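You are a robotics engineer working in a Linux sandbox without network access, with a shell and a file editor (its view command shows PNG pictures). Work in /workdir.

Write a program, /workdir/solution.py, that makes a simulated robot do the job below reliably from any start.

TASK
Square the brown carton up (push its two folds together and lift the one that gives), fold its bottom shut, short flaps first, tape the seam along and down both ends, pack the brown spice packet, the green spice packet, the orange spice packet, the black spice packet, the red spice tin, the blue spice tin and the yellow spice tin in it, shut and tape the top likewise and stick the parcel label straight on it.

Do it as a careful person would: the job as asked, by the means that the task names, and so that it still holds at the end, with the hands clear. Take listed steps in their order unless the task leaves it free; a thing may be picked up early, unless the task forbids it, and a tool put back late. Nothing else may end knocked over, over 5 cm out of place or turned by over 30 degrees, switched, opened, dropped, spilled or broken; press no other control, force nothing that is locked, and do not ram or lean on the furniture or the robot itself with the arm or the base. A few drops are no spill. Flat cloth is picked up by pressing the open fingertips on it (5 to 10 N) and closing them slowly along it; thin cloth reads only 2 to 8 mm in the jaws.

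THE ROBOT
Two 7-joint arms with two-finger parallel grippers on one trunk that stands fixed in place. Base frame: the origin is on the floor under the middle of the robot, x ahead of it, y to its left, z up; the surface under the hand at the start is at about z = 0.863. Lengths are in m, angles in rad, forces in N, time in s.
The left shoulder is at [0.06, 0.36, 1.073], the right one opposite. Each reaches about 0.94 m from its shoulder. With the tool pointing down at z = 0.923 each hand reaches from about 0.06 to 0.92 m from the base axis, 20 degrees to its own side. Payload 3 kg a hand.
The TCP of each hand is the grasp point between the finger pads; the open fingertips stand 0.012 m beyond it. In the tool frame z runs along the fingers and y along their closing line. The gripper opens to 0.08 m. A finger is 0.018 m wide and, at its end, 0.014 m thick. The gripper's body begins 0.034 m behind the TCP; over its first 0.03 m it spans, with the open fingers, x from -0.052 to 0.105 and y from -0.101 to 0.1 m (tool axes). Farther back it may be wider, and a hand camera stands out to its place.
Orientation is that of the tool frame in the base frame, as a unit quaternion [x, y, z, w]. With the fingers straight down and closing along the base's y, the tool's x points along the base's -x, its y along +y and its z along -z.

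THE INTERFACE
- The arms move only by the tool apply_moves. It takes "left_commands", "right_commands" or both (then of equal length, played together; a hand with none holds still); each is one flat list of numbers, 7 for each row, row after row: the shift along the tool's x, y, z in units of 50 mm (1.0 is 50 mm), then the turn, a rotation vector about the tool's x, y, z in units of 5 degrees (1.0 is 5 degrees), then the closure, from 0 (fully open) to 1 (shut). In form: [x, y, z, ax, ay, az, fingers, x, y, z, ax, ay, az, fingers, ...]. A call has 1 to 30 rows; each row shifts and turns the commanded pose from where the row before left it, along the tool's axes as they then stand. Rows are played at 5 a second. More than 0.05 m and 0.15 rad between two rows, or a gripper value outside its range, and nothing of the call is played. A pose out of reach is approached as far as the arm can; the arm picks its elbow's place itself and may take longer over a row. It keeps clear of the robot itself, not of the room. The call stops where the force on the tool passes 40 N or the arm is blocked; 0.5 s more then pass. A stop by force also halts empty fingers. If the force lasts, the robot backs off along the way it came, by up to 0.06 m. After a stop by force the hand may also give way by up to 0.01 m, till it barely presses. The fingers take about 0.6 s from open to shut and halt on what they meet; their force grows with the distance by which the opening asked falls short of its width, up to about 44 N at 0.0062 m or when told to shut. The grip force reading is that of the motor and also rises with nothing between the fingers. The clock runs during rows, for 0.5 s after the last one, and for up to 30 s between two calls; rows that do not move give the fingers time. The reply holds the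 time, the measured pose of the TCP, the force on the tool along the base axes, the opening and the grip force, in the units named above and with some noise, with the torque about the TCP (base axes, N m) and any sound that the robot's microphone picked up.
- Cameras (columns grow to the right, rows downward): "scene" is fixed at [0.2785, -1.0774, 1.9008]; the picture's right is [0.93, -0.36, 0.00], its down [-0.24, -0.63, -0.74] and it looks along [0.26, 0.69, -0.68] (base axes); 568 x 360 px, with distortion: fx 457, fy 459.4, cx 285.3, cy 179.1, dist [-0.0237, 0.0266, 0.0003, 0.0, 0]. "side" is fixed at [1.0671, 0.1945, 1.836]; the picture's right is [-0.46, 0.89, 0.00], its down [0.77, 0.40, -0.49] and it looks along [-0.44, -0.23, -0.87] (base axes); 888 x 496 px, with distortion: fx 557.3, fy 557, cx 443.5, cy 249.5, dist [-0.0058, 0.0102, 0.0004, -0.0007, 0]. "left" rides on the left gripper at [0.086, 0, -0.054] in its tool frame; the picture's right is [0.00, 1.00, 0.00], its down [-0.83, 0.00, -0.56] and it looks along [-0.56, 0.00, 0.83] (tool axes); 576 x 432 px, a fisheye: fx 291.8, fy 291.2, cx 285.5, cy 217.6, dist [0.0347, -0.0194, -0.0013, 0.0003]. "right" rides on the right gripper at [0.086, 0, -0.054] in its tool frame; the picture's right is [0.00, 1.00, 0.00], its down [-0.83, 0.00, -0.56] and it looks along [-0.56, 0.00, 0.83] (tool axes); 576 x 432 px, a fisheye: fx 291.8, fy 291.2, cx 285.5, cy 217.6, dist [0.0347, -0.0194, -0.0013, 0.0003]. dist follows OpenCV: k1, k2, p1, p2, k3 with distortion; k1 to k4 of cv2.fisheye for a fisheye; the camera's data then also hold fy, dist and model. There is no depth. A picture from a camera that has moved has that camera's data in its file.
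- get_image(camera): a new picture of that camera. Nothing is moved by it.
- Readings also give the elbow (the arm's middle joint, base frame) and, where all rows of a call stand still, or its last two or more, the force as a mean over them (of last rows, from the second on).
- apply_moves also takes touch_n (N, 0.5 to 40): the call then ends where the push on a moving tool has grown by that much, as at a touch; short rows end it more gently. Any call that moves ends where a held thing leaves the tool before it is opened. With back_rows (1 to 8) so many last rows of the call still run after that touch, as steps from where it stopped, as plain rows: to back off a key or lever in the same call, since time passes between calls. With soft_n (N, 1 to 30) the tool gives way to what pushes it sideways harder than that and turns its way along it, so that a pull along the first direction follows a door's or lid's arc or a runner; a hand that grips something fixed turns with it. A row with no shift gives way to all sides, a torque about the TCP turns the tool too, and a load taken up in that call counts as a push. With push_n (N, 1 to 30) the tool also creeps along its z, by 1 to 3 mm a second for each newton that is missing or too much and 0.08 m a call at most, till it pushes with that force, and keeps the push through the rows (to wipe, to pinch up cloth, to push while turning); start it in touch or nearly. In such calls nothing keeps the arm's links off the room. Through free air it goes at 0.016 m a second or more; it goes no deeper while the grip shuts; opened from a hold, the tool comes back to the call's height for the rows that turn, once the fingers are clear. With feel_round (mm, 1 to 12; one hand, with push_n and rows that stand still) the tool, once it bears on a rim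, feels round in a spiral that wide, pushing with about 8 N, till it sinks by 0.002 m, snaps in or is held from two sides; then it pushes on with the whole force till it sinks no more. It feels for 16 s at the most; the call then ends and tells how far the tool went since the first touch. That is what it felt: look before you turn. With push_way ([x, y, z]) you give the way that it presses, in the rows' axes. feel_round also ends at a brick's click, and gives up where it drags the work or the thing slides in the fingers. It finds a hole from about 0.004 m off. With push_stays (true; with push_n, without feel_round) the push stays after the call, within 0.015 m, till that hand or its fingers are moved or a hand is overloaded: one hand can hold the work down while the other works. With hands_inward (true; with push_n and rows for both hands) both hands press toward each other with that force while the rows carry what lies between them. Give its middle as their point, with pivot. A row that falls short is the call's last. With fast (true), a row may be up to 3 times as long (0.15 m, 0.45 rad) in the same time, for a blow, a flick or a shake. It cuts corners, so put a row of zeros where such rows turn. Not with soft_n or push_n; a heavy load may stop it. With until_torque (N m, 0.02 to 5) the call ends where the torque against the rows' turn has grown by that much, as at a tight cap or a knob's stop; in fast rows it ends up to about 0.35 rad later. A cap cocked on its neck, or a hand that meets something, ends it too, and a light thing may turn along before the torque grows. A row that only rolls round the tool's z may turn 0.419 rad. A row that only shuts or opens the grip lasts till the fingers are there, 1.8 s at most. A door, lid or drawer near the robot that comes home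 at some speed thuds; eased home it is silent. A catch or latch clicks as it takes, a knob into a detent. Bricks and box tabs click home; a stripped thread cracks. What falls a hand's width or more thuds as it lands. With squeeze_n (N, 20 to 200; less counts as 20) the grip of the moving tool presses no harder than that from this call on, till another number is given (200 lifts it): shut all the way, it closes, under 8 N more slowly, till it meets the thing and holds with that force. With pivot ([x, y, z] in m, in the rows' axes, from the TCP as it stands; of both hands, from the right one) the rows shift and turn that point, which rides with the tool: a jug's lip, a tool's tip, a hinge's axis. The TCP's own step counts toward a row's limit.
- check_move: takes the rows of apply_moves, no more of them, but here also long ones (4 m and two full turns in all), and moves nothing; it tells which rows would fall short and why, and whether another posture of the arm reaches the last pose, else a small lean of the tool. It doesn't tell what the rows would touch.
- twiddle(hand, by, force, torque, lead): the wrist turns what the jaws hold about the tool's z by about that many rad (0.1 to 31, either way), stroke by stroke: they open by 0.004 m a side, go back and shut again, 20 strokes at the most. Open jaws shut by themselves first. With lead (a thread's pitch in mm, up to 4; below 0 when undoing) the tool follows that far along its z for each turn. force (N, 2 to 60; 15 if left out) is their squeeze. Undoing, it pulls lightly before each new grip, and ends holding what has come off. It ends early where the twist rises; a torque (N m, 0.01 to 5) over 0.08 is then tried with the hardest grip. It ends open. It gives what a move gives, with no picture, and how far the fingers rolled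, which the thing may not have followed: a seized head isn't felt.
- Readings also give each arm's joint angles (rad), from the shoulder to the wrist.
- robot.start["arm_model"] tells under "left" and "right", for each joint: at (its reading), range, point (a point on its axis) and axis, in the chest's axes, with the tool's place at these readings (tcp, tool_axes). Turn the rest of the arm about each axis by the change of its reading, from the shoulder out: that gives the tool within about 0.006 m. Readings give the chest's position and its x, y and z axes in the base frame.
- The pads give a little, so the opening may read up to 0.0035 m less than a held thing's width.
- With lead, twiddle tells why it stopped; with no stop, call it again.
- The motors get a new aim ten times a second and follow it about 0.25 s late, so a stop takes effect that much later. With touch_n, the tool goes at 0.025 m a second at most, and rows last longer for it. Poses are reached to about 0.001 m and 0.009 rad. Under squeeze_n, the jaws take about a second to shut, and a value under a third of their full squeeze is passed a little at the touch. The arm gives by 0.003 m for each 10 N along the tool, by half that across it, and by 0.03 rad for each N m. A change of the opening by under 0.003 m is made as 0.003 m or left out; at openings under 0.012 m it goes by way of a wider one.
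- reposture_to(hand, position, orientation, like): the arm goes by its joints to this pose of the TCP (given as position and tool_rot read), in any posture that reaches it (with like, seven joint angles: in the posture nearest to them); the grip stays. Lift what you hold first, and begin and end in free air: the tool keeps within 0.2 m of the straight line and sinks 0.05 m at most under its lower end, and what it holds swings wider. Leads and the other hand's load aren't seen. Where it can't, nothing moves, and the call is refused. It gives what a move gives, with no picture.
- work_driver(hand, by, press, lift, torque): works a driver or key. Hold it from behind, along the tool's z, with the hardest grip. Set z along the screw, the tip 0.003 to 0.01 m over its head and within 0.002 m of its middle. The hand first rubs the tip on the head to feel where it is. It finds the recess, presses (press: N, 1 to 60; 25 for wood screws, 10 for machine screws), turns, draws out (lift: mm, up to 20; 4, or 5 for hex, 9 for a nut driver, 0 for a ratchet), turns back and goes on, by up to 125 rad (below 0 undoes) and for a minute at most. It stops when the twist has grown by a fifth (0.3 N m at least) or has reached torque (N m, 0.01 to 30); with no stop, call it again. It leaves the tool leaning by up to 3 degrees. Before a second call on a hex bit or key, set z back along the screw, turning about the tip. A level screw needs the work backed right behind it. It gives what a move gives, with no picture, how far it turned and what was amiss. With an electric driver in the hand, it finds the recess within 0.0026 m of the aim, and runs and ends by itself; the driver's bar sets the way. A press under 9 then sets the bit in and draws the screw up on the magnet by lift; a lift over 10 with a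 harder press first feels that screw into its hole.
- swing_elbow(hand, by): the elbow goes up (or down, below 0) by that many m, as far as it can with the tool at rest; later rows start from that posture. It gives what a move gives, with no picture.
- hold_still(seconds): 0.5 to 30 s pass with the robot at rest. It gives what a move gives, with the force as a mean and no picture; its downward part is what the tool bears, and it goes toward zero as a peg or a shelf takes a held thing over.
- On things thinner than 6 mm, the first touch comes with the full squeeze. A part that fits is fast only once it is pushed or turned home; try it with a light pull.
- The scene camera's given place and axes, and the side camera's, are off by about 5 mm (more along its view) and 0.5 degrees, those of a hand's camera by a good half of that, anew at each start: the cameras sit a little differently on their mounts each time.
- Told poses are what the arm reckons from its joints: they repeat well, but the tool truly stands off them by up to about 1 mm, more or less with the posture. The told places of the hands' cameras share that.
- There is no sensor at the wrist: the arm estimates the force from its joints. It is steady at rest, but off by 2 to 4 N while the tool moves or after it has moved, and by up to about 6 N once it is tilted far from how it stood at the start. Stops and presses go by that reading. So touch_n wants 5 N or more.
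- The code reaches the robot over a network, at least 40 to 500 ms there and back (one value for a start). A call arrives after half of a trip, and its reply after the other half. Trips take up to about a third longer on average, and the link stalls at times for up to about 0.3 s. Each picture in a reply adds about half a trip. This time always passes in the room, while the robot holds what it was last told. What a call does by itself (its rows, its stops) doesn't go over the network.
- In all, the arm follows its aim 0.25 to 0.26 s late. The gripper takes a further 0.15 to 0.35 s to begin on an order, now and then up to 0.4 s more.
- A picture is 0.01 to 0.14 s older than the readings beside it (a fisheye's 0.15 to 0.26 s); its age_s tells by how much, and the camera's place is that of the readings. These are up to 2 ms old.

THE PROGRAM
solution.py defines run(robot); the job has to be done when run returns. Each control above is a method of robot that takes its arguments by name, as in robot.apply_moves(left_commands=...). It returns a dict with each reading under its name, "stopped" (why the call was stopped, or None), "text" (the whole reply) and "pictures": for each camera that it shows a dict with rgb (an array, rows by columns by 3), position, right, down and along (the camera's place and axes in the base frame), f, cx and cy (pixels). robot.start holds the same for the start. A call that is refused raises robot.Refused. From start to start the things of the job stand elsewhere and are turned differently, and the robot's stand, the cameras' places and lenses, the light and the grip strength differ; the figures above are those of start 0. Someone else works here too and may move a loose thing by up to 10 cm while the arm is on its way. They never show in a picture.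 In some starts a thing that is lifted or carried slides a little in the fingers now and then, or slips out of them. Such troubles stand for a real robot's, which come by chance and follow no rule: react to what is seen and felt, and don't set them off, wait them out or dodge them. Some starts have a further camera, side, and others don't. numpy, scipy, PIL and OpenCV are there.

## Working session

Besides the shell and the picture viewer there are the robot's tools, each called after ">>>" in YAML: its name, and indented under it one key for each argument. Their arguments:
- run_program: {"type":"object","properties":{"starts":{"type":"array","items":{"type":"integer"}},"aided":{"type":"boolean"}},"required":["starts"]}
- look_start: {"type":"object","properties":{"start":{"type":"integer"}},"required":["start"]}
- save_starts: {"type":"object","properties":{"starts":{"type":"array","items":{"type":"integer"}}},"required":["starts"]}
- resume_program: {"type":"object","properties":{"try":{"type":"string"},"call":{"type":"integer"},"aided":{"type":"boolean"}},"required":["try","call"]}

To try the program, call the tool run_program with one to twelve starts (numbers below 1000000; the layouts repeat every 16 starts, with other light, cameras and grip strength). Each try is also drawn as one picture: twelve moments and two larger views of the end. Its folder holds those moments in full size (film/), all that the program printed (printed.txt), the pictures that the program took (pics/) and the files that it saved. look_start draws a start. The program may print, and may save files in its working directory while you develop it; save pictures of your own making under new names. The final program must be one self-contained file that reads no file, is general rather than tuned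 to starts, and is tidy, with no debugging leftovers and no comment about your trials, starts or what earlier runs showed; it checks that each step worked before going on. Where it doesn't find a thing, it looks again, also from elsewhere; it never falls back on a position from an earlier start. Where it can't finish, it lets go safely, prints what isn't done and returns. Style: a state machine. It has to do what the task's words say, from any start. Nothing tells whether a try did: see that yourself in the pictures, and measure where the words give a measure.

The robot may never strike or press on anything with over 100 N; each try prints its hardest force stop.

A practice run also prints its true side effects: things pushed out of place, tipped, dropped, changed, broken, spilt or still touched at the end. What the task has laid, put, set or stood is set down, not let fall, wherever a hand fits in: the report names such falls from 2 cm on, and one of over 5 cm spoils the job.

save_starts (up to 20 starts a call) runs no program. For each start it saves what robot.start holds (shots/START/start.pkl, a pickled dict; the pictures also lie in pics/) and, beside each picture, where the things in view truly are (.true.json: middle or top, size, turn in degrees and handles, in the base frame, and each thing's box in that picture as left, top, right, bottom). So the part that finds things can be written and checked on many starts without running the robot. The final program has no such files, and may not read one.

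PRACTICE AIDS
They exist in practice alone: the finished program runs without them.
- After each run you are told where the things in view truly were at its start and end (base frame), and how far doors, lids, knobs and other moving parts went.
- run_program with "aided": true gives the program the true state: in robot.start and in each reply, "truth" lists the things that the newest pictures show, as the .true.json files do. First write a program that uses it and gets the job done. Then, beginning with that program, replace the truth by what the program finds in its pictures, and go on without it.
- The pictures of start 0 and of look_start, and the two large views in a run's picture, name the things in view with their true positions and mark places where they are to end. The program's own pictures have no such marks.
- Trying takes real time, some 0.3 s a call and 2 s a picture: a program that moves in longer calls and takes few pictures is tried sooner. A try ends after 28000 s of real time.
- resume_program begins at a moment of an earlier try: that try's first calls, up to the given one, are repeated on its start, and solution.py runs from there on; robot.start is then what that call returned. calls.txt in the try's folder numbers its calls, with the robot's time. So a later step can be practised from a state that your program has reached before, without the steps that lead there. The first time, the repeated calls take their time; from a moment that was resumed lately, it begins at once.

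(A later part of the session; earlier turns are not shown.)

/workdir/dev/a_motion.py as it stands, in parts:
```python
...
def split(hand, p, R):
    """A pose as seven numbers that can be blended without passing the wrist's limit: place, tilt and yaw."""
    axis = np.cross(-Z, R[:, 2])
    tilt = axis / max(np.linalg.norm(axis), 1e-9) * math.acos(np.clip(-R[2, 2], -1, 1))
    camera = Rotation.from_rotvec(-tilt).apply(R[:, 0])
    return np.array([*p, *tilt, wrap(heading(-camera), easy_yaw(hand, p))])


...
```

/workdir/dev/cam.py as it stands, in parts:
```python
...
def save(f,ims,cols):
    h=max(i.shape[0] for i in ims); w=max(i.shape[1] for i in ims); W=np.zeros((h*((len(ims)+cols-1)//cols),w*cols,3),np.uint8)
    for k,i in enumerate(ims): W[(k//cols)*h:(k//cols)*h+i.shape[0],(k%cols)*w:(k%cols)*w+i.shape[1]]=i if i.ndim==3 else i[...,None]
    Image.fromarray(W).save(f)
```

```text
truly, at the start (base frame, m): brown carton middle [0.636, -0.056, 0.865], turned -80.0 degrees; spice packet middle [0.773, 0.138, 0.882], turned 167.0 degrees; brown carton inside top [0.593, -0.064, 0.951], turned -80.0 degrees; spice packet middle [0.828, 0.215, 0.882], turned 14.0 degrees; spice packet middle [0.415, 0.107, 0.882], turned 137.0 degrees; spice packet middle [0.704, 0.316, 0.882], turned -113.0 degrees; spice tin middle [0.676, 0.222, 0.882], turned -61.0 degrees; spice tin middle [0.581, 0.179, 0.882], turned -94.0 degrees; spice tin middle [0.561, 0.303, 0.882], turned -105.0 degrees; parcel label middle [0.676, -0.613, 0.938], turned -89.0 degrees; brown carton back bottom flap middle [0.574, -0.24, 0.875], turned to 0.0 degrees (shut 90.0, open 0.0); brown carton front bottom flap middle [0.544, -0.072, 0.865], turned to 0.0 degrees (shut 90.0, open 0.0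); brown carton left bottom flap middle [0.542, -0.037, 0.872], turned to 0.0 degrees (shut 90.0, open 0.0); brown carton back wall middle [0.666, -0.223, 0.875], turned to 178.0 degrees (shut 90.0, open 0.0); brown carton left wall middle [0.63, -0.022, 0.872], turned to 2.0 degrees (shut 90.0, open 0.0); brown carton back top flap middle [0.758, -0.207, 0.875], turned to 0.0 degrees (shut 90.0, open 0.0)
truly, at the end (base frame, m): brown carton middle [0.531, -0.067, 0.915], turned 176.0 degrees; spice packet middle [0.631, 0.056, 0.889], turned -83.0 degrees; brown carton inside top [0.538, 0.02, 0.871], turned 176.0 degrees; spice packet middle [0.447, 0.074, 0.889], turned 78.0 degrees; spice packet middle [0.493, 0.066, 0.889], turned 78.0 degrees; spice packet middle [0.555, 0.057, 0.887], turned 86.0 degrees; spice tin middle [0.625, -0.016, 0.89], turned -106.0 degrees; spice tin middle [0.447, -0.003, 0.89], turned -173.0 degrees; spice tin middle [0.537, -0.007, 0.886], turned -143.0 degrees; parcel label middle [0.531, -0.02, 0.968], turned -95.0 degrees; red tape gun middle [0.776, -0.457, 0.892], turned -3.0 degrees; brown carton back top flap middle [0.54, 0.063, 0.966], turned to 90.2 degrees (shut 90.0, open 0.0); label feeder middle [0.702, -0.613, 0.9], turned -89.0 degrees; brown carton right top flap middle [0.459, 0.026, 0.962], turned to 89.9 degrees (shut 90.0, open 0.0); brown carton left top flap middle [0.615, 0.013, 0.962], turned to 89.9 degrees (shut 90.0, open 0.0); brown carton back wall middle [0.543, 0.106, 0.915], turned to 90.5 degrees (shut 90.0, open 0.0)
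truly, parts that move: brown carton back bottom flap turns from 90 (shut) to 0 (open) degrees: 0 at the start, -0.3 to 90.3 on the way, 90 at the end; brown carton front bottom flap turns from 90 (shut) to 0 (open) degrees: 0 at the start, 0 to 90.3 on the way, 90 at the end; brown carton left bottom flap turns from 90 (shut) to 0 (open) degrees: 0 at the start, 0 to 116.9 on the way, 89.7 at the end; brown carton back wall turns from 90 (shut) to 0 (open) degrees: 178 at the start, 47.3 to 178 on the way, 90.5 at the end; brown carton left wall turns from 90 (shut) to 0 (open) degrees: 2 at the start, 2 to 132.7 on the way, 89.5 at the end; brown carton back top flap turns from 90 (shut) to 0 (open) degrees: 0 at the start, 0 to 90.3 on the way, 90.2 at the end; brown carton left top flap turns from 90 (shut) to 0 (open) degrees: 0 at the start, -1.5 to 119.1 on the way, 89.9 at the end; brown carton right bottom flap turns from 90 (shut) to 0 (open) degrees: -0 at the start, -0.6 to 118.1 on the way, 89.7 at the end
pack: the held thing has slipped out
pack: the held thing has slipped out

start 159: the program ran to its end; ended at 1021 s after 455 calls; force stops 0; side effects: none; picture: runs/135_start159/film.png
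truly, at the start (base frame, m): brown carton middle [0.717, 0.068, 0.865], turned -112.0 degrees; spice packet middle [0.812, 0.264, 0.882], turned -168.0 degrees; brown carton inside top [0.676, 0.085, 0.951], turned -112.0 degrees; spice packet middle [0.691, 0.396, 0.882], turned -150.0 degrees; spice packet middle [0.856, 0.394, 0.882], turned 54.0 degrees; spice packet middle [0.924, 0.271, 0.882], turned 106.0 degrees; spice tin middle [0.586, 0.283, 0.882], turned -41.0 degrees; spice tin middle [0.529, 0.142, 0.882], turned 144.0 degrees; spice tin middle [0.525, 0.41, 0.882], turned 77.0 degrees; parcel label middle [0.717, -0.557, 0.938], turned -87.0 degrees; brown carton back wall middle [0.652, -0.09, 0.875], turned to 178.0 degrees (shut 90.0, open 0.0); brown carton right wall middle [0.639, -0.122, 0.868], turned to 2.0 degrees (shut 90.0, open 0.0); brown carton back bottom flap middle [0.566, -0.054, 0.875], turned to 0.0 degrees (shut 90.0, open 0.0); brown carton back top flap middle [0.739, -0.125, 0.875], turned to 0.0 degrees (shut 90.0, open 0.0); brown carton right bottom flap middle [0.556, -0.088, 0.868], turned to -0.0 degrees (shut 90.0, open 0.0); brown carton right top flap middle [0.722, -0.156, 0.868], turned to -0.0 degrees (shut 90.0, open 0.0)
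truly, at the end (base frame, m): brown carton middle [0.53, -0.068, 0.915], turned 175.0 degrees; spice packet middle [0.631, 0.052, 0.889], turned -86.0 degrees; brown carton inside top [0.537, 0.018, 0.871], turned 175.0 degrees; spice packet middle [0.447, 0.069, 0.889], turned -103.0 degrees; spice packet middle [0.492, 0.062, 0.889], turned 78.0 degrees; spice packet middle [0.555, 0.058, 0.887], turned -95.0 degrees; spice tin middle [0.626, -0.018, 0.89], turned -84.0 degrees; spice tin middle [0.445, -0.003, 0.89], turned 119.0 degrees; spice tin middle [0.535, -0.01, 0.886], turned 19.0 degrees; parcel label middle [0.53, -0.021, 0.968], turned -95.0 degrees; red tape gun middle [0.648, -0.37, 0.892], turned 4.0 degrees; label feeder middle [0.743, -0.556, 0.9], turned -87.0 degrees; brown carton back top flap middle [0.54, 0.062, 0.966], turned to 90.2 degrees (shut 90.0, open 0.0); brown carton right top flap middle [0.458, 0.025, 0.962], turned to 89.9 degrees (shut 90.0, open 0.0); brown carton left top flap middle [0.615, 0.012, 0.962], turned to 89.9 degrees (shut 90.0, open 0.0); brown carton back wall middle [0.544, 0.105, 0.915], turned to 90.3 degrees (shut 90.0, open 0.0)
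truly, parts that move: brown carton back wall turns from 90 (shut) to 0 (open) degrees: 178 at the start, 90.2 to 178 on the way, 90.3 at the end; brown carton right wall turns from 90 (shut) to 0 (open) degrees: 2 at the start, 2 to 131.5 on the way, 89.7 at the end; brown carton back bottom flap turns from 90 (shut) to 0 (open) degrees: 0 at the start, -0.4 to 90.3 on the way, 90 at the end; brown carton back top flap turns from 90 (shut) to 0 (open) degrees: 0 at the start, 0 to 90.3 on the way, 90.2 at the end; brown carton right bottom flap turns from 90 (shut) to 0 (open) degrees: -0 at the start, -1.3 to 118.1 on the way, 89.7 at the end; brown carton right top flap turns from 90 (shut) to 0 (open) degrees: -0 at the start, -0.3 to 119.5 on the way, 89.9 at the end; brown carton left bottom flap turns from 90 (shut) to 0 (open) degrees: 0 at the start, -0.9 to 118.3 on the way, 89.7 at the end; brown carton front bottom flap turns from 90 (shut) to 0 (open) degrees: 0 at the start, -0.1 to 90.3 on the way, 90 at the end

start 160: the program ran to its end; ended at 1285 s after 551 calls; force stops 0; side effects: none; picture: runs/135_start160/film.png
truly, at the start (base frame, m): brown carton middle [0.641, -0.033, 0.865], turned -95.0 degrees; spice packet middle [0.612, 0.194, 0.882], turned -136.0 degrees; brown carton inside top [0.596, -0.029, 0.951], turned -95.0 degrees; spice packet middle [0.784, 0.318, 0.882], turned 28.0 degrees; spice packet middle [0.709, 0.173, 0.882], turned -159.0 degrees; spice packet middle [0.617, 0.358, 0.882], turned 15.0 degrees; spice tin middle [0.496, 0.38, 0.882], turned 55.0 degrees; spice tin middle [0.414, 0.138, 0.882], turned 64.0 degrees; spice tin middle [0.442, 0.253, 0.882], turned -59.0 degrees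; parcel label middle [0.662, -0.548, 0.938], turned -79.0 degrees; brown carton back bottom flap middle [0.532, -0.194, 0.875], turned to 0.0 degrees (shut 90.0, open 0.0); brown carton back wall middle [0.626, -0.202, 0.875], turned to 178.0 degrees (shut 90.0, open 0.0); brown carton front bottom flap middle [0.547, -0.025, 0.865], turned to 0.0 degrees (shut 90.0, open 0.0); brown carton back top flap middle [0.719, -0.21, 0.875], turned to 0.0 degrees (shut 90.0, open 0.0); brown carton left bottom flap middle [0.554, 0.01, 0.872], turned to 0.0 degrees (shut 90.0, open 0.0); brown carton right top flap middle [0.712, -0.245, 0.868], turned to -0.0 degrees (shut 90.0, open 0.0)
truly, at the end (base frame, m): brown carton middle [0.534, -0.07, 0.915], turned 175.0 degrees; spice packet middle [0.631, 0.055, 0.889], turned -77.0 degrees; brown carton inside top [0.541, 0.017, 0.871], turned 175.0 degrees; spice packet middle [0.451, 0.071, 0.889], turned 76.0 degrees; spice packet middle [0.497, 0.063, 0.889], turned -103.0 degrees; spice packet middle [0.557, 0.057, 0.887], turned 85.0 degrees; spice tin middle [0.63, -0.012, 0.89], turned -59.0 degrees; spice tin middle [0.448, -0.003, 0.89], turned 12.0 degrees; spice tin middle [0.538, -0.008, 0.886], turned -95.0 degrees; parcel label middle [0.535, -0.022, 0.968], turned -95.0 degrees; red tape gun middle [0.735, -0.396, 0.892], turned 4.0 degrees; label feeder middle [0.687, -0.543, 0.9], turned -79.0 degrees; brown carton back top flap middle [0.543, 0.06, 0.966], turned to 90.2 degrees (shut 90.0, open 0.0); brown carton right top flap middle [0.462, 0.023, 0.962], turned to 90.0 degrees (shut 90.0, open 0.0); brown carton back wall middle [0.547, 0.104, 0.915], turned to 90.3 degrees (shut 90.0, open 0.0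); brown carton left top flap middle [0.619, 0.011, 0.962], turned to 90.0 degrees (shut 90.0, open 0.0)
truly, parts that move: brown carton back bottom flap turns from 90 (shut) to 0 (open) degrees: 0 at the start, 0 to 90.3 on the way, 90 at the end; brown carton back wall turns from 90 (shut) to 0 (open) degrees: 178 at the start, 48.5 to 178 on the way, 90.3 at the end; brown carton front bottom flap turns from 90 (shut) to 0 (open) degrees: 0 at the start, 0 to 90.3 on the way, 90 at the end; brown carton back top flap turns from 90 (shut) to 0 (open) degrees: 0 at the start, -0.4 to 90.3 on the way, 90.2 at the end; brown carton left bottom flap turns from 90 (shut) to 0 (open) degrees: 0 at the start, -1.5 to 119.5 on the way, 89.7 at the end; brown carton right top flap turns from 90 (shut) to 0 (open) degrees: -0 at the start, -1.5 to 121.8 on the way, 90 at the end; brown carton left top flap turns from 90 (shut) to 0 (open) degrees: 0 at the start, -1.5 to 116.4 on the way, 90 at the end; brown carton left wall turns from 90 (shut) to 0 (open) degrees: 2 at the start, 2 to 131.5 on the way, 89.7 at the end
pack: the held thing has slipped out
pack: the held thing has slipped out
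```

```bash
cd /workdir; cat dev/beside.py; cat dev/sheet.py; for s in 149 151; do python3 dev/beside.py 135_start$s | tail -c 700; echo; done; grep -l "Not done" runs/135_start*/printed.txt
```

```text
"beside.py RUN: lists the pictures with camera positions"
import sys,glob,json
d=glob.glob('/workdir/runs/%s*'%sys.argv[1])[0]
for f in sorted(glob.glob(d+'/pics/*.json')):
    if 'true' in f: continue
    p=json.load(open(f))['position']
    if abs(p[0]-0.53)<0.02 and abs(abs(p[1])-0.31)<0.02 and abs(p[2]-1.33)<0.02: print(f.split('/')[-1][:-5],end=' ')
print()
"sheet.py RUN cols width name... -> v/m.png"
import sys,glob,os
from PIL import Image, ImageDraw
d=glob.glob('/workdir/runs/%s*'%sys.argv[1])[0]; cols,w=int(sys.argv[2]),int(sys.argv[3])
files=[glob.glob('%s/pics/%s*.png'%(d,n))[0] if not os.path.exists(n) else n for n in sys.argv[4:]]
ims=[Image.open(f).convert('RGB') for f in files]; h=int(w*0.75)
S=Image.new('RGB',(w*cols,h*((len(ims)+cols-1)//cols)))
for i,(f,im) in enumerate(zip(files,ims)):
    im=im.resize((w,int(w*im.height/im.width))); ImageDraw.Draw(im).text((4,4),os.path.basename(f),fill=(255,0,0)); S.paste(im,(i%cols*w,i//cols*h))
S.save('/workdir/v/m.png')
013_left 014_right 028_left 029_right 031_left 032_right 042_left 043_right 045_left 046_right 064_left 065_right 067_left 068_right 082_left 083_right 094_left 095_right 115_left 117_right 179_left 180_right 190_left 191_right 204_right 227_right 237_right 258_right 268_right 283_right 293_right 315_right 328_left 329_right 353_right 374_right 383_right 403_right 412_right 423_left 424_right 432_left 433_right 451_left 452_right 477_left 478_right 558_left 559_right 571_left 572_right 

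060_left 061_right 069_left 070_right 073_left 074_right 091_left 092_right 096_left 097_right 110_left 111_right 120_left 121_right 141_left 142_right 205_left 206_right 214_left 215_right 232_right 255_right 266_right 288_right 300_right 314_right 325_right 345_right 366_right 375_right 395_right 405_right 415_left 416_right 425_left 426_right 444_left 445_right 510_left 511_right 524_left 525_right 
```

```bash
cd /workdir && python3 dev/sheet.py 135_start149 2 576 412_right 423_left runs/135_start151/pics/405_right.png runs/135_start151/pics/415_left.png
```

```text
(no output)
```

View /workdir/v/m.png

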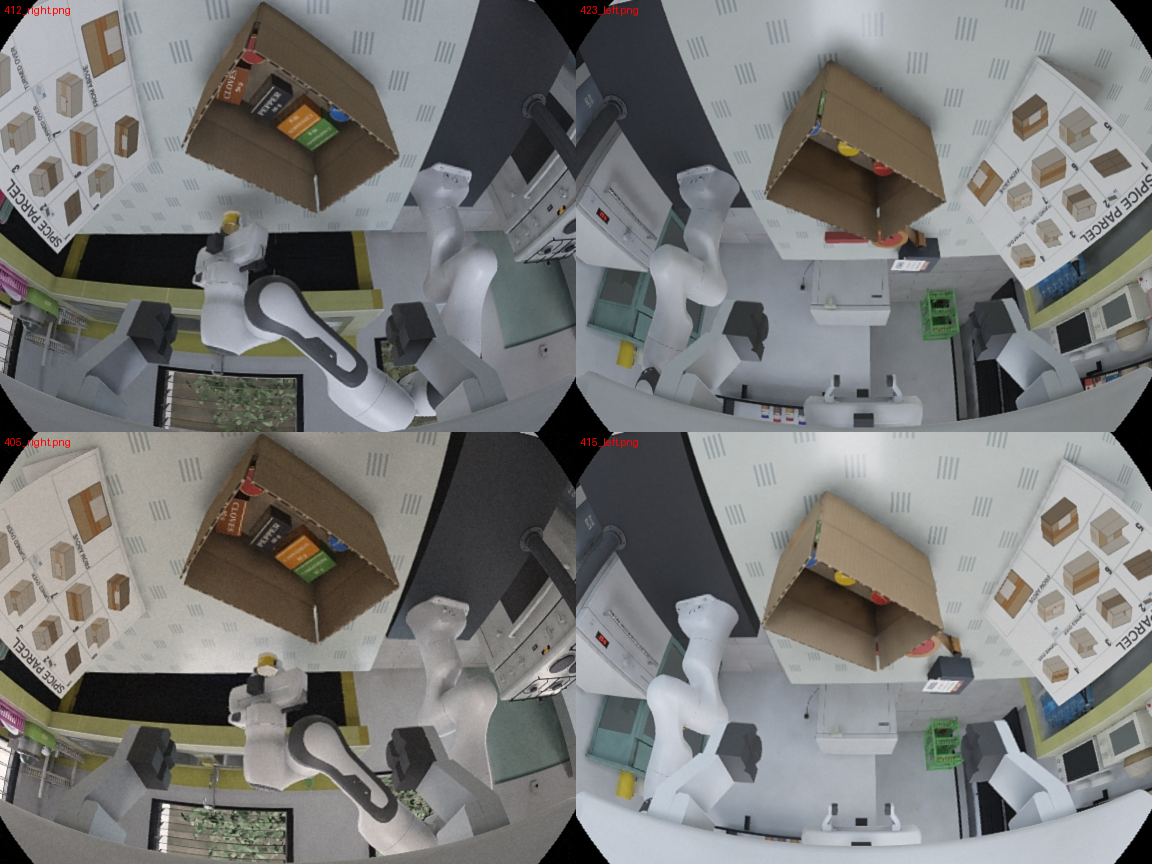

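```bash
cd /workdir && ls runs/135_start149 runs/135_start149/film; for s in 149 150 151 152 153 154 155 156 157 158 159 160; do echo -n "$s: "; ls runs/135_start$s/pics/*.png | tail -4 | xargs -n1 basename | tr '\n' ' '; echo; done; tail -5 runs/135_start149/printed.txt; wc solution.py; grep -nE "open\(|pickle|imwrite|truth|np\.save|np\.load|TODO|debug" solution.py
```

```text
runs/135_start149:
calls.txt
film
film.png
pics
printed.txt
solution.py

runs/135_start149/film:
00_0s.png
01_60s.png
02_91s.png
03_148s.png
04_219s.png
05_310s.png
06_392s.png
07_543s.png
08_749s.png
09_980s.png
10_1086s.png
11_1262s.png
149: 571_left.png 572_right.png 574_right.png 576_right.png 
150: 556_left.png 557_right.png 559_right.png 561_right.png 
151: 524_left.png 525_right.png 527_right.png 529_right.png 
152: 651_left.png 652_right.png 654_right.png 656_right.png 
153: 538_left.png 539_right.png 541_right.png 543_right.png 
154: 517_left.png 518_right.png 520_right.png 522_right.png 
155: 559_left.png 560_right.png 562_right.png 564_right.png 
156: 523_left.png 524_right.png 526_right.png 528_right.png 
157: 517_left.png 518_right.png 520_right.png 522_right.png 
158: 585_right.png 587_right.png 595_right.png 597_right.png 
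159: 501_left.png 502_right.png 504_right.png 506_right.png 
160: 593_right.png 595_right.png 604_right.png 606_right.png 
pack: the held thing has slipped out
tape: the held thing has slipped out
  1901  13312 105273 solution.py
628:def gun_in_the_open(yaw):
811:        turning = [gun_in_the_open(yaw) for yaw in yaws] if np.ptp(yaws) > 25 else []
851:            poses = [gun_in_the_open(yaw + twist) for twist in sorted(range(-180, 180, 10), key=abs)]
853:        return gun_in_the_open(wrap(0, yaw, 180))
1562:        p, (x, y, _) = placed((-0.047, 0, 0.022), pose), gun_in_the_open(0)
```

```bash
cd /workdir && python3 dev/sheet.py 135_start149 4 420 $(for s in 149 150 151 152 153 154 155 156 157 158 159 160; do ls runs/135_start$s/pics/*.png | tail -1; done)
```

```text
(no output)
```

View /workdir/v/m.png

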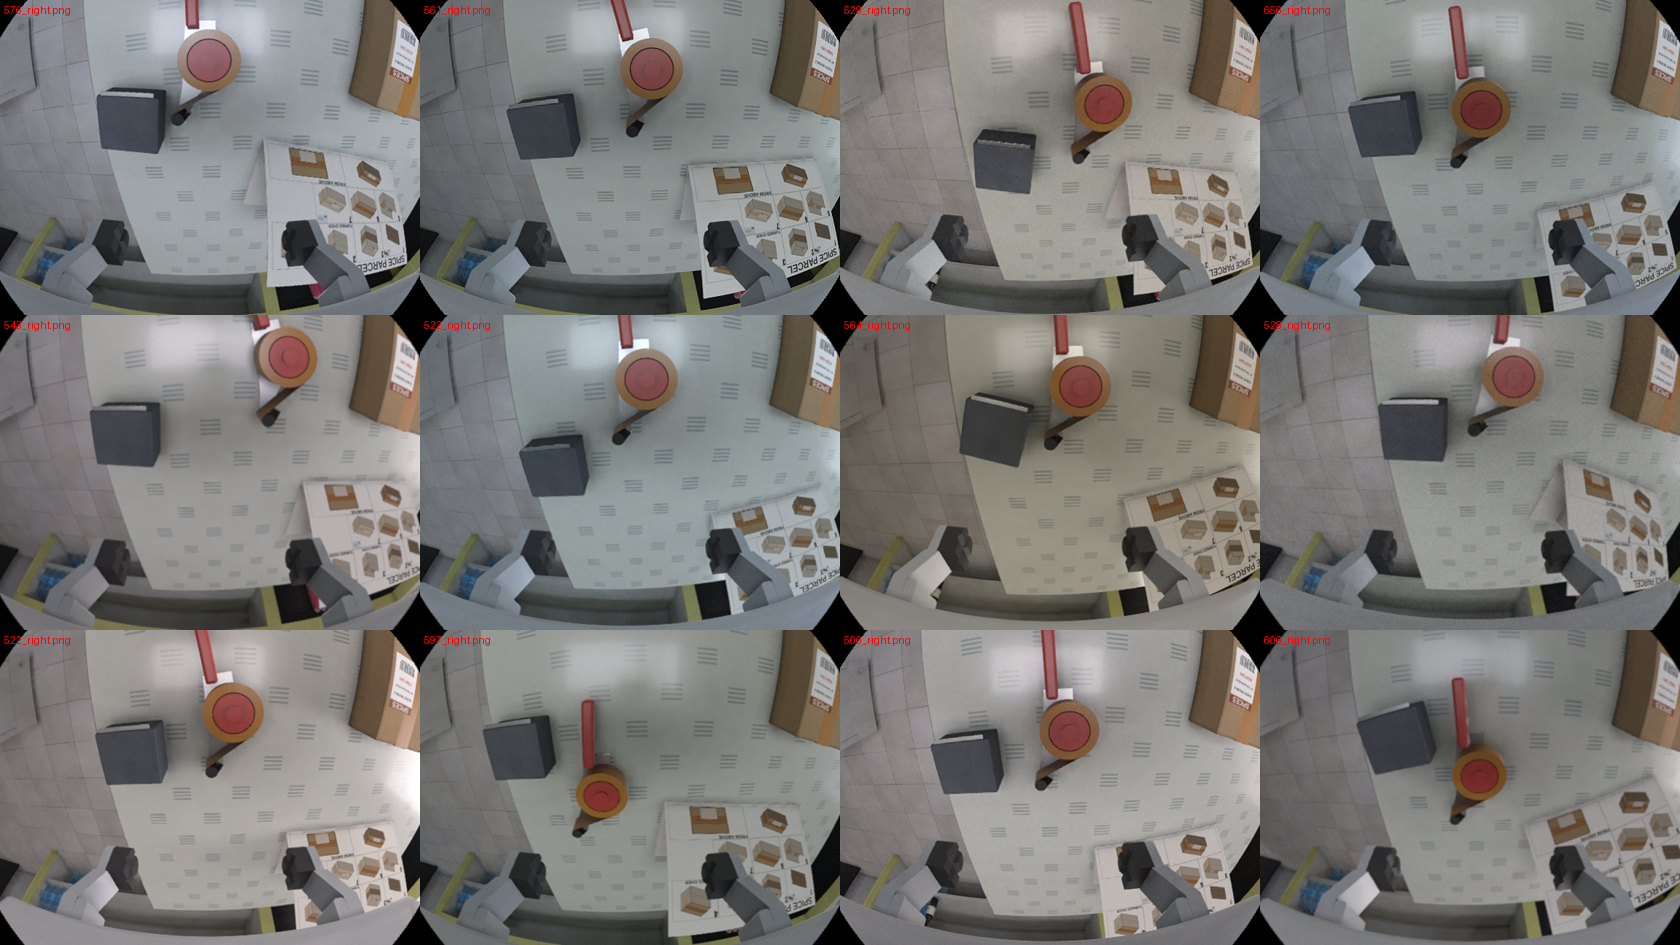

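View /workdir/runs/135_start152/film.png

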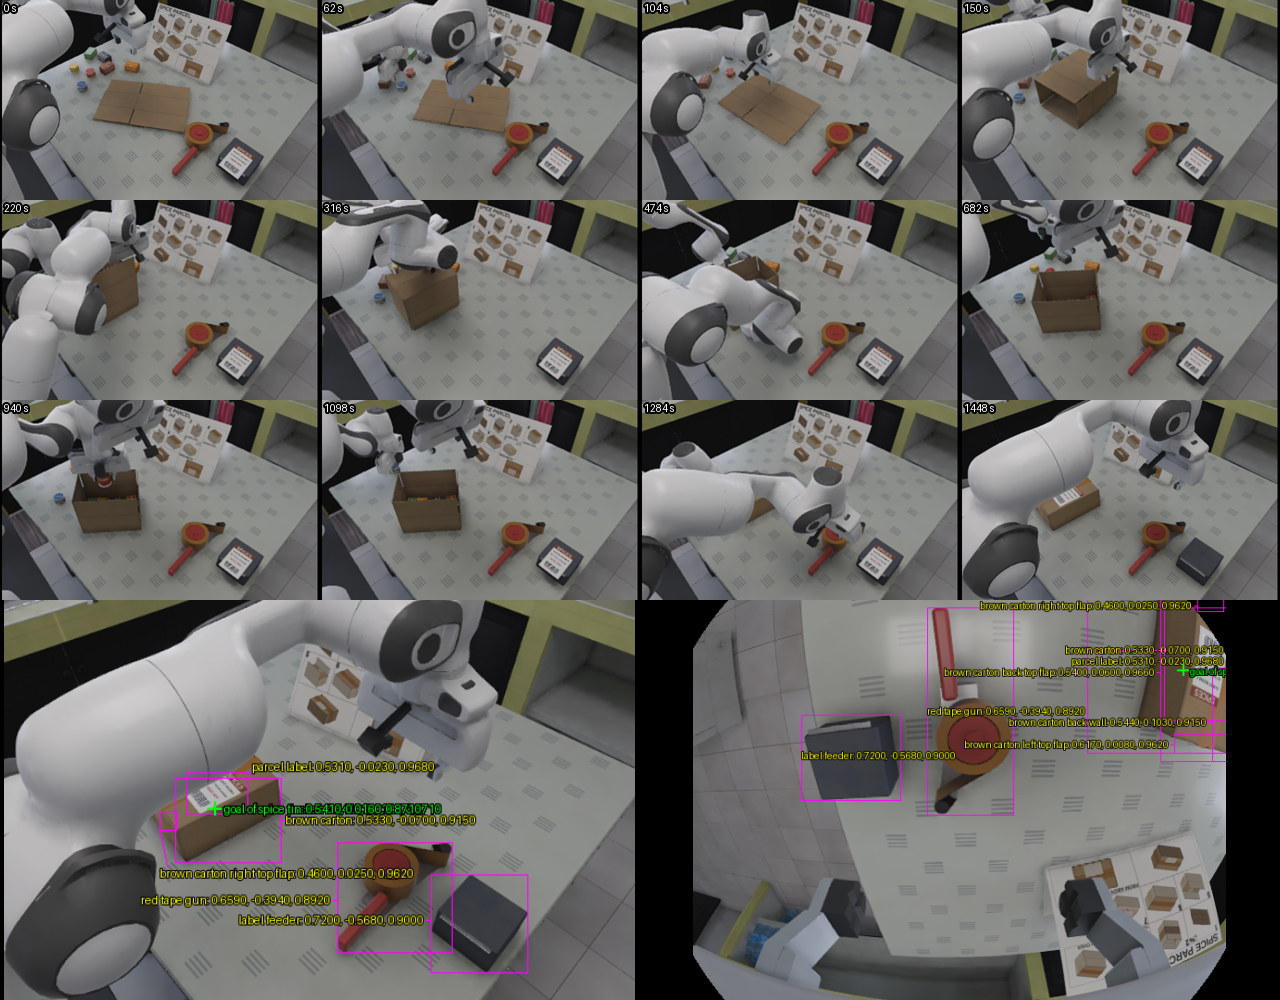

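```bash
cd /workdir && python3 - <<'E'
import glob,subprocess
from PIL import Image, ImageDraw
S=Image.new('RGB',(6*300,4*250))
for i,s in enumerate(range(149,161)):
    b=subprocess.check_output(['python3','dev/beside.py','135_start%d'%s]).decode().split()
    for j,n in enumerate(b[-2:]):
        im=Image.open('runs/135_start%d/pics/%s.png'%(s,n)).convert('RGB').crop((170,50,410,250)).resize((300,250),Image.LANCZOS)
        ImageDraw.Draw(im).text((4,4),'%d %s'%(s,n),fill=(255,0,0))
        k=2*i+j; S.paste(im,(k%6*300,k//6*250))
S.save('v/m.png')
E
```

```text
(no output)
```

View /workdir/v/m.png

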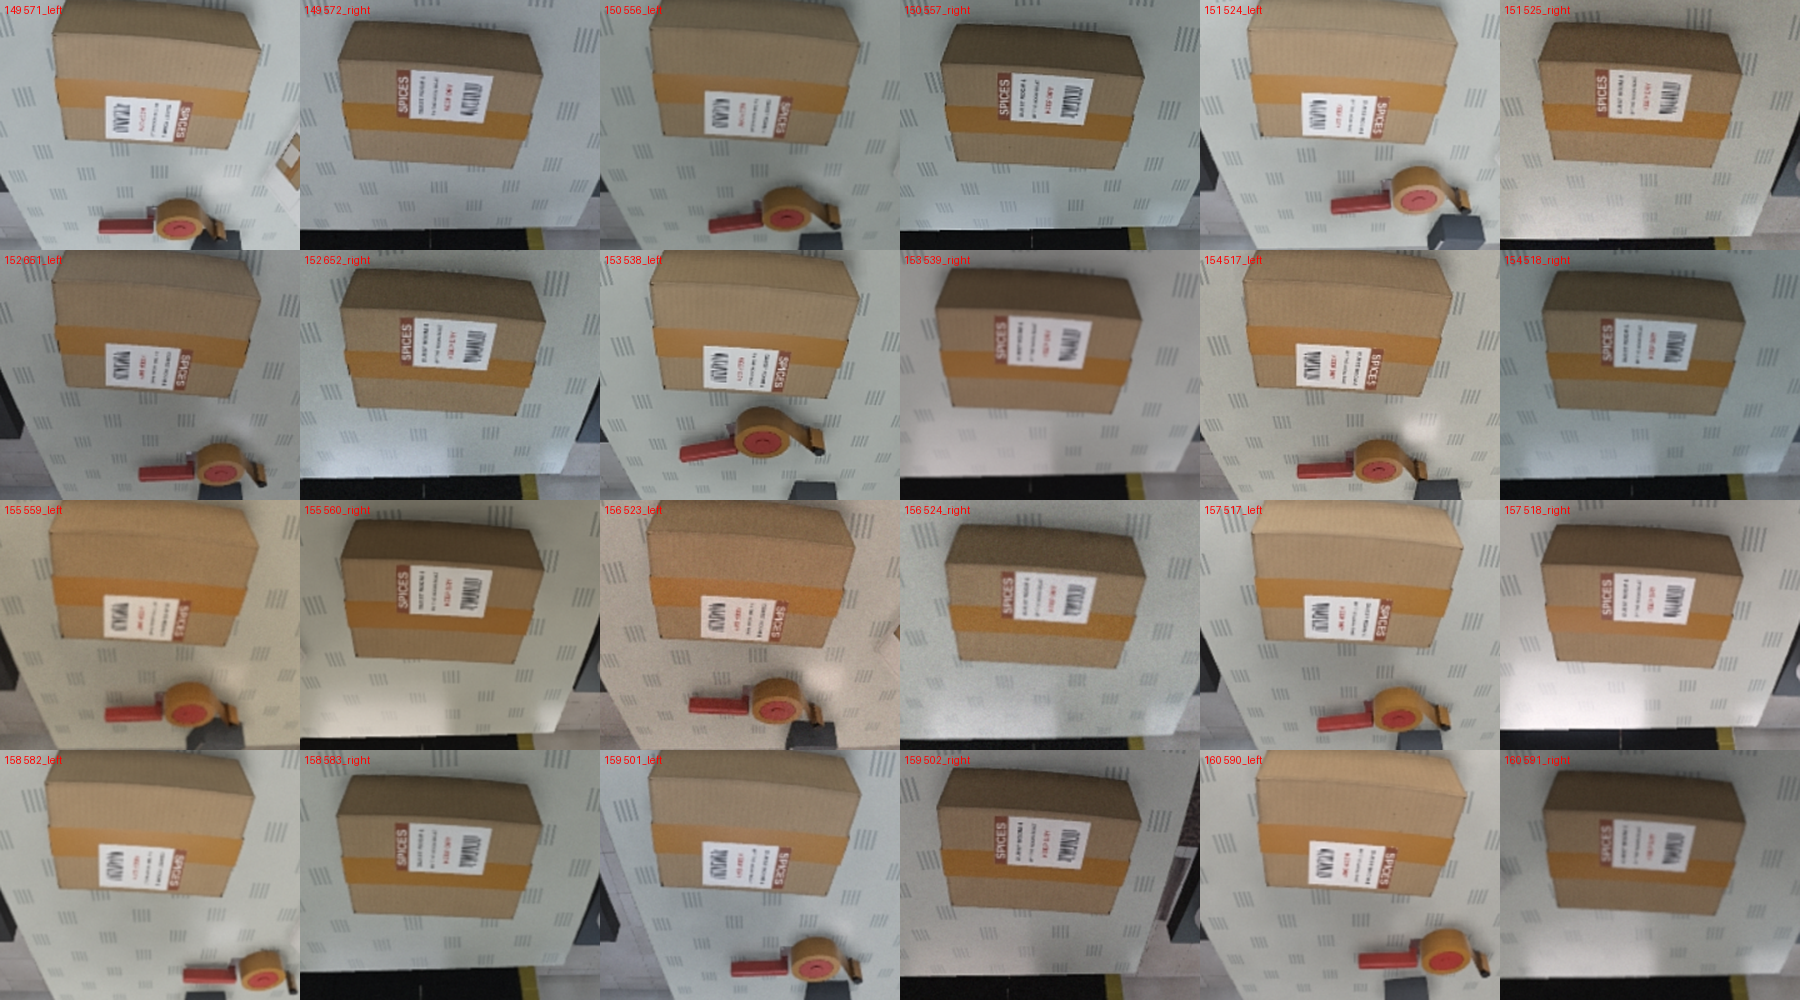

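```bash
cd /workdir && cmp solution.py runs/135_start160/solution.py && echo same && cat runs/135_start*/printed.txt | sort | uniq -c
```

```text
same
      1 clear: not where it was: yellow
      1 clear: the hand met something on its way to the green item
      1 pack: not where it was: blue
      1 pack: not where it was: red
     11 pack: the held thing has slipped out
      2 tape: the held thing has slipped out
```

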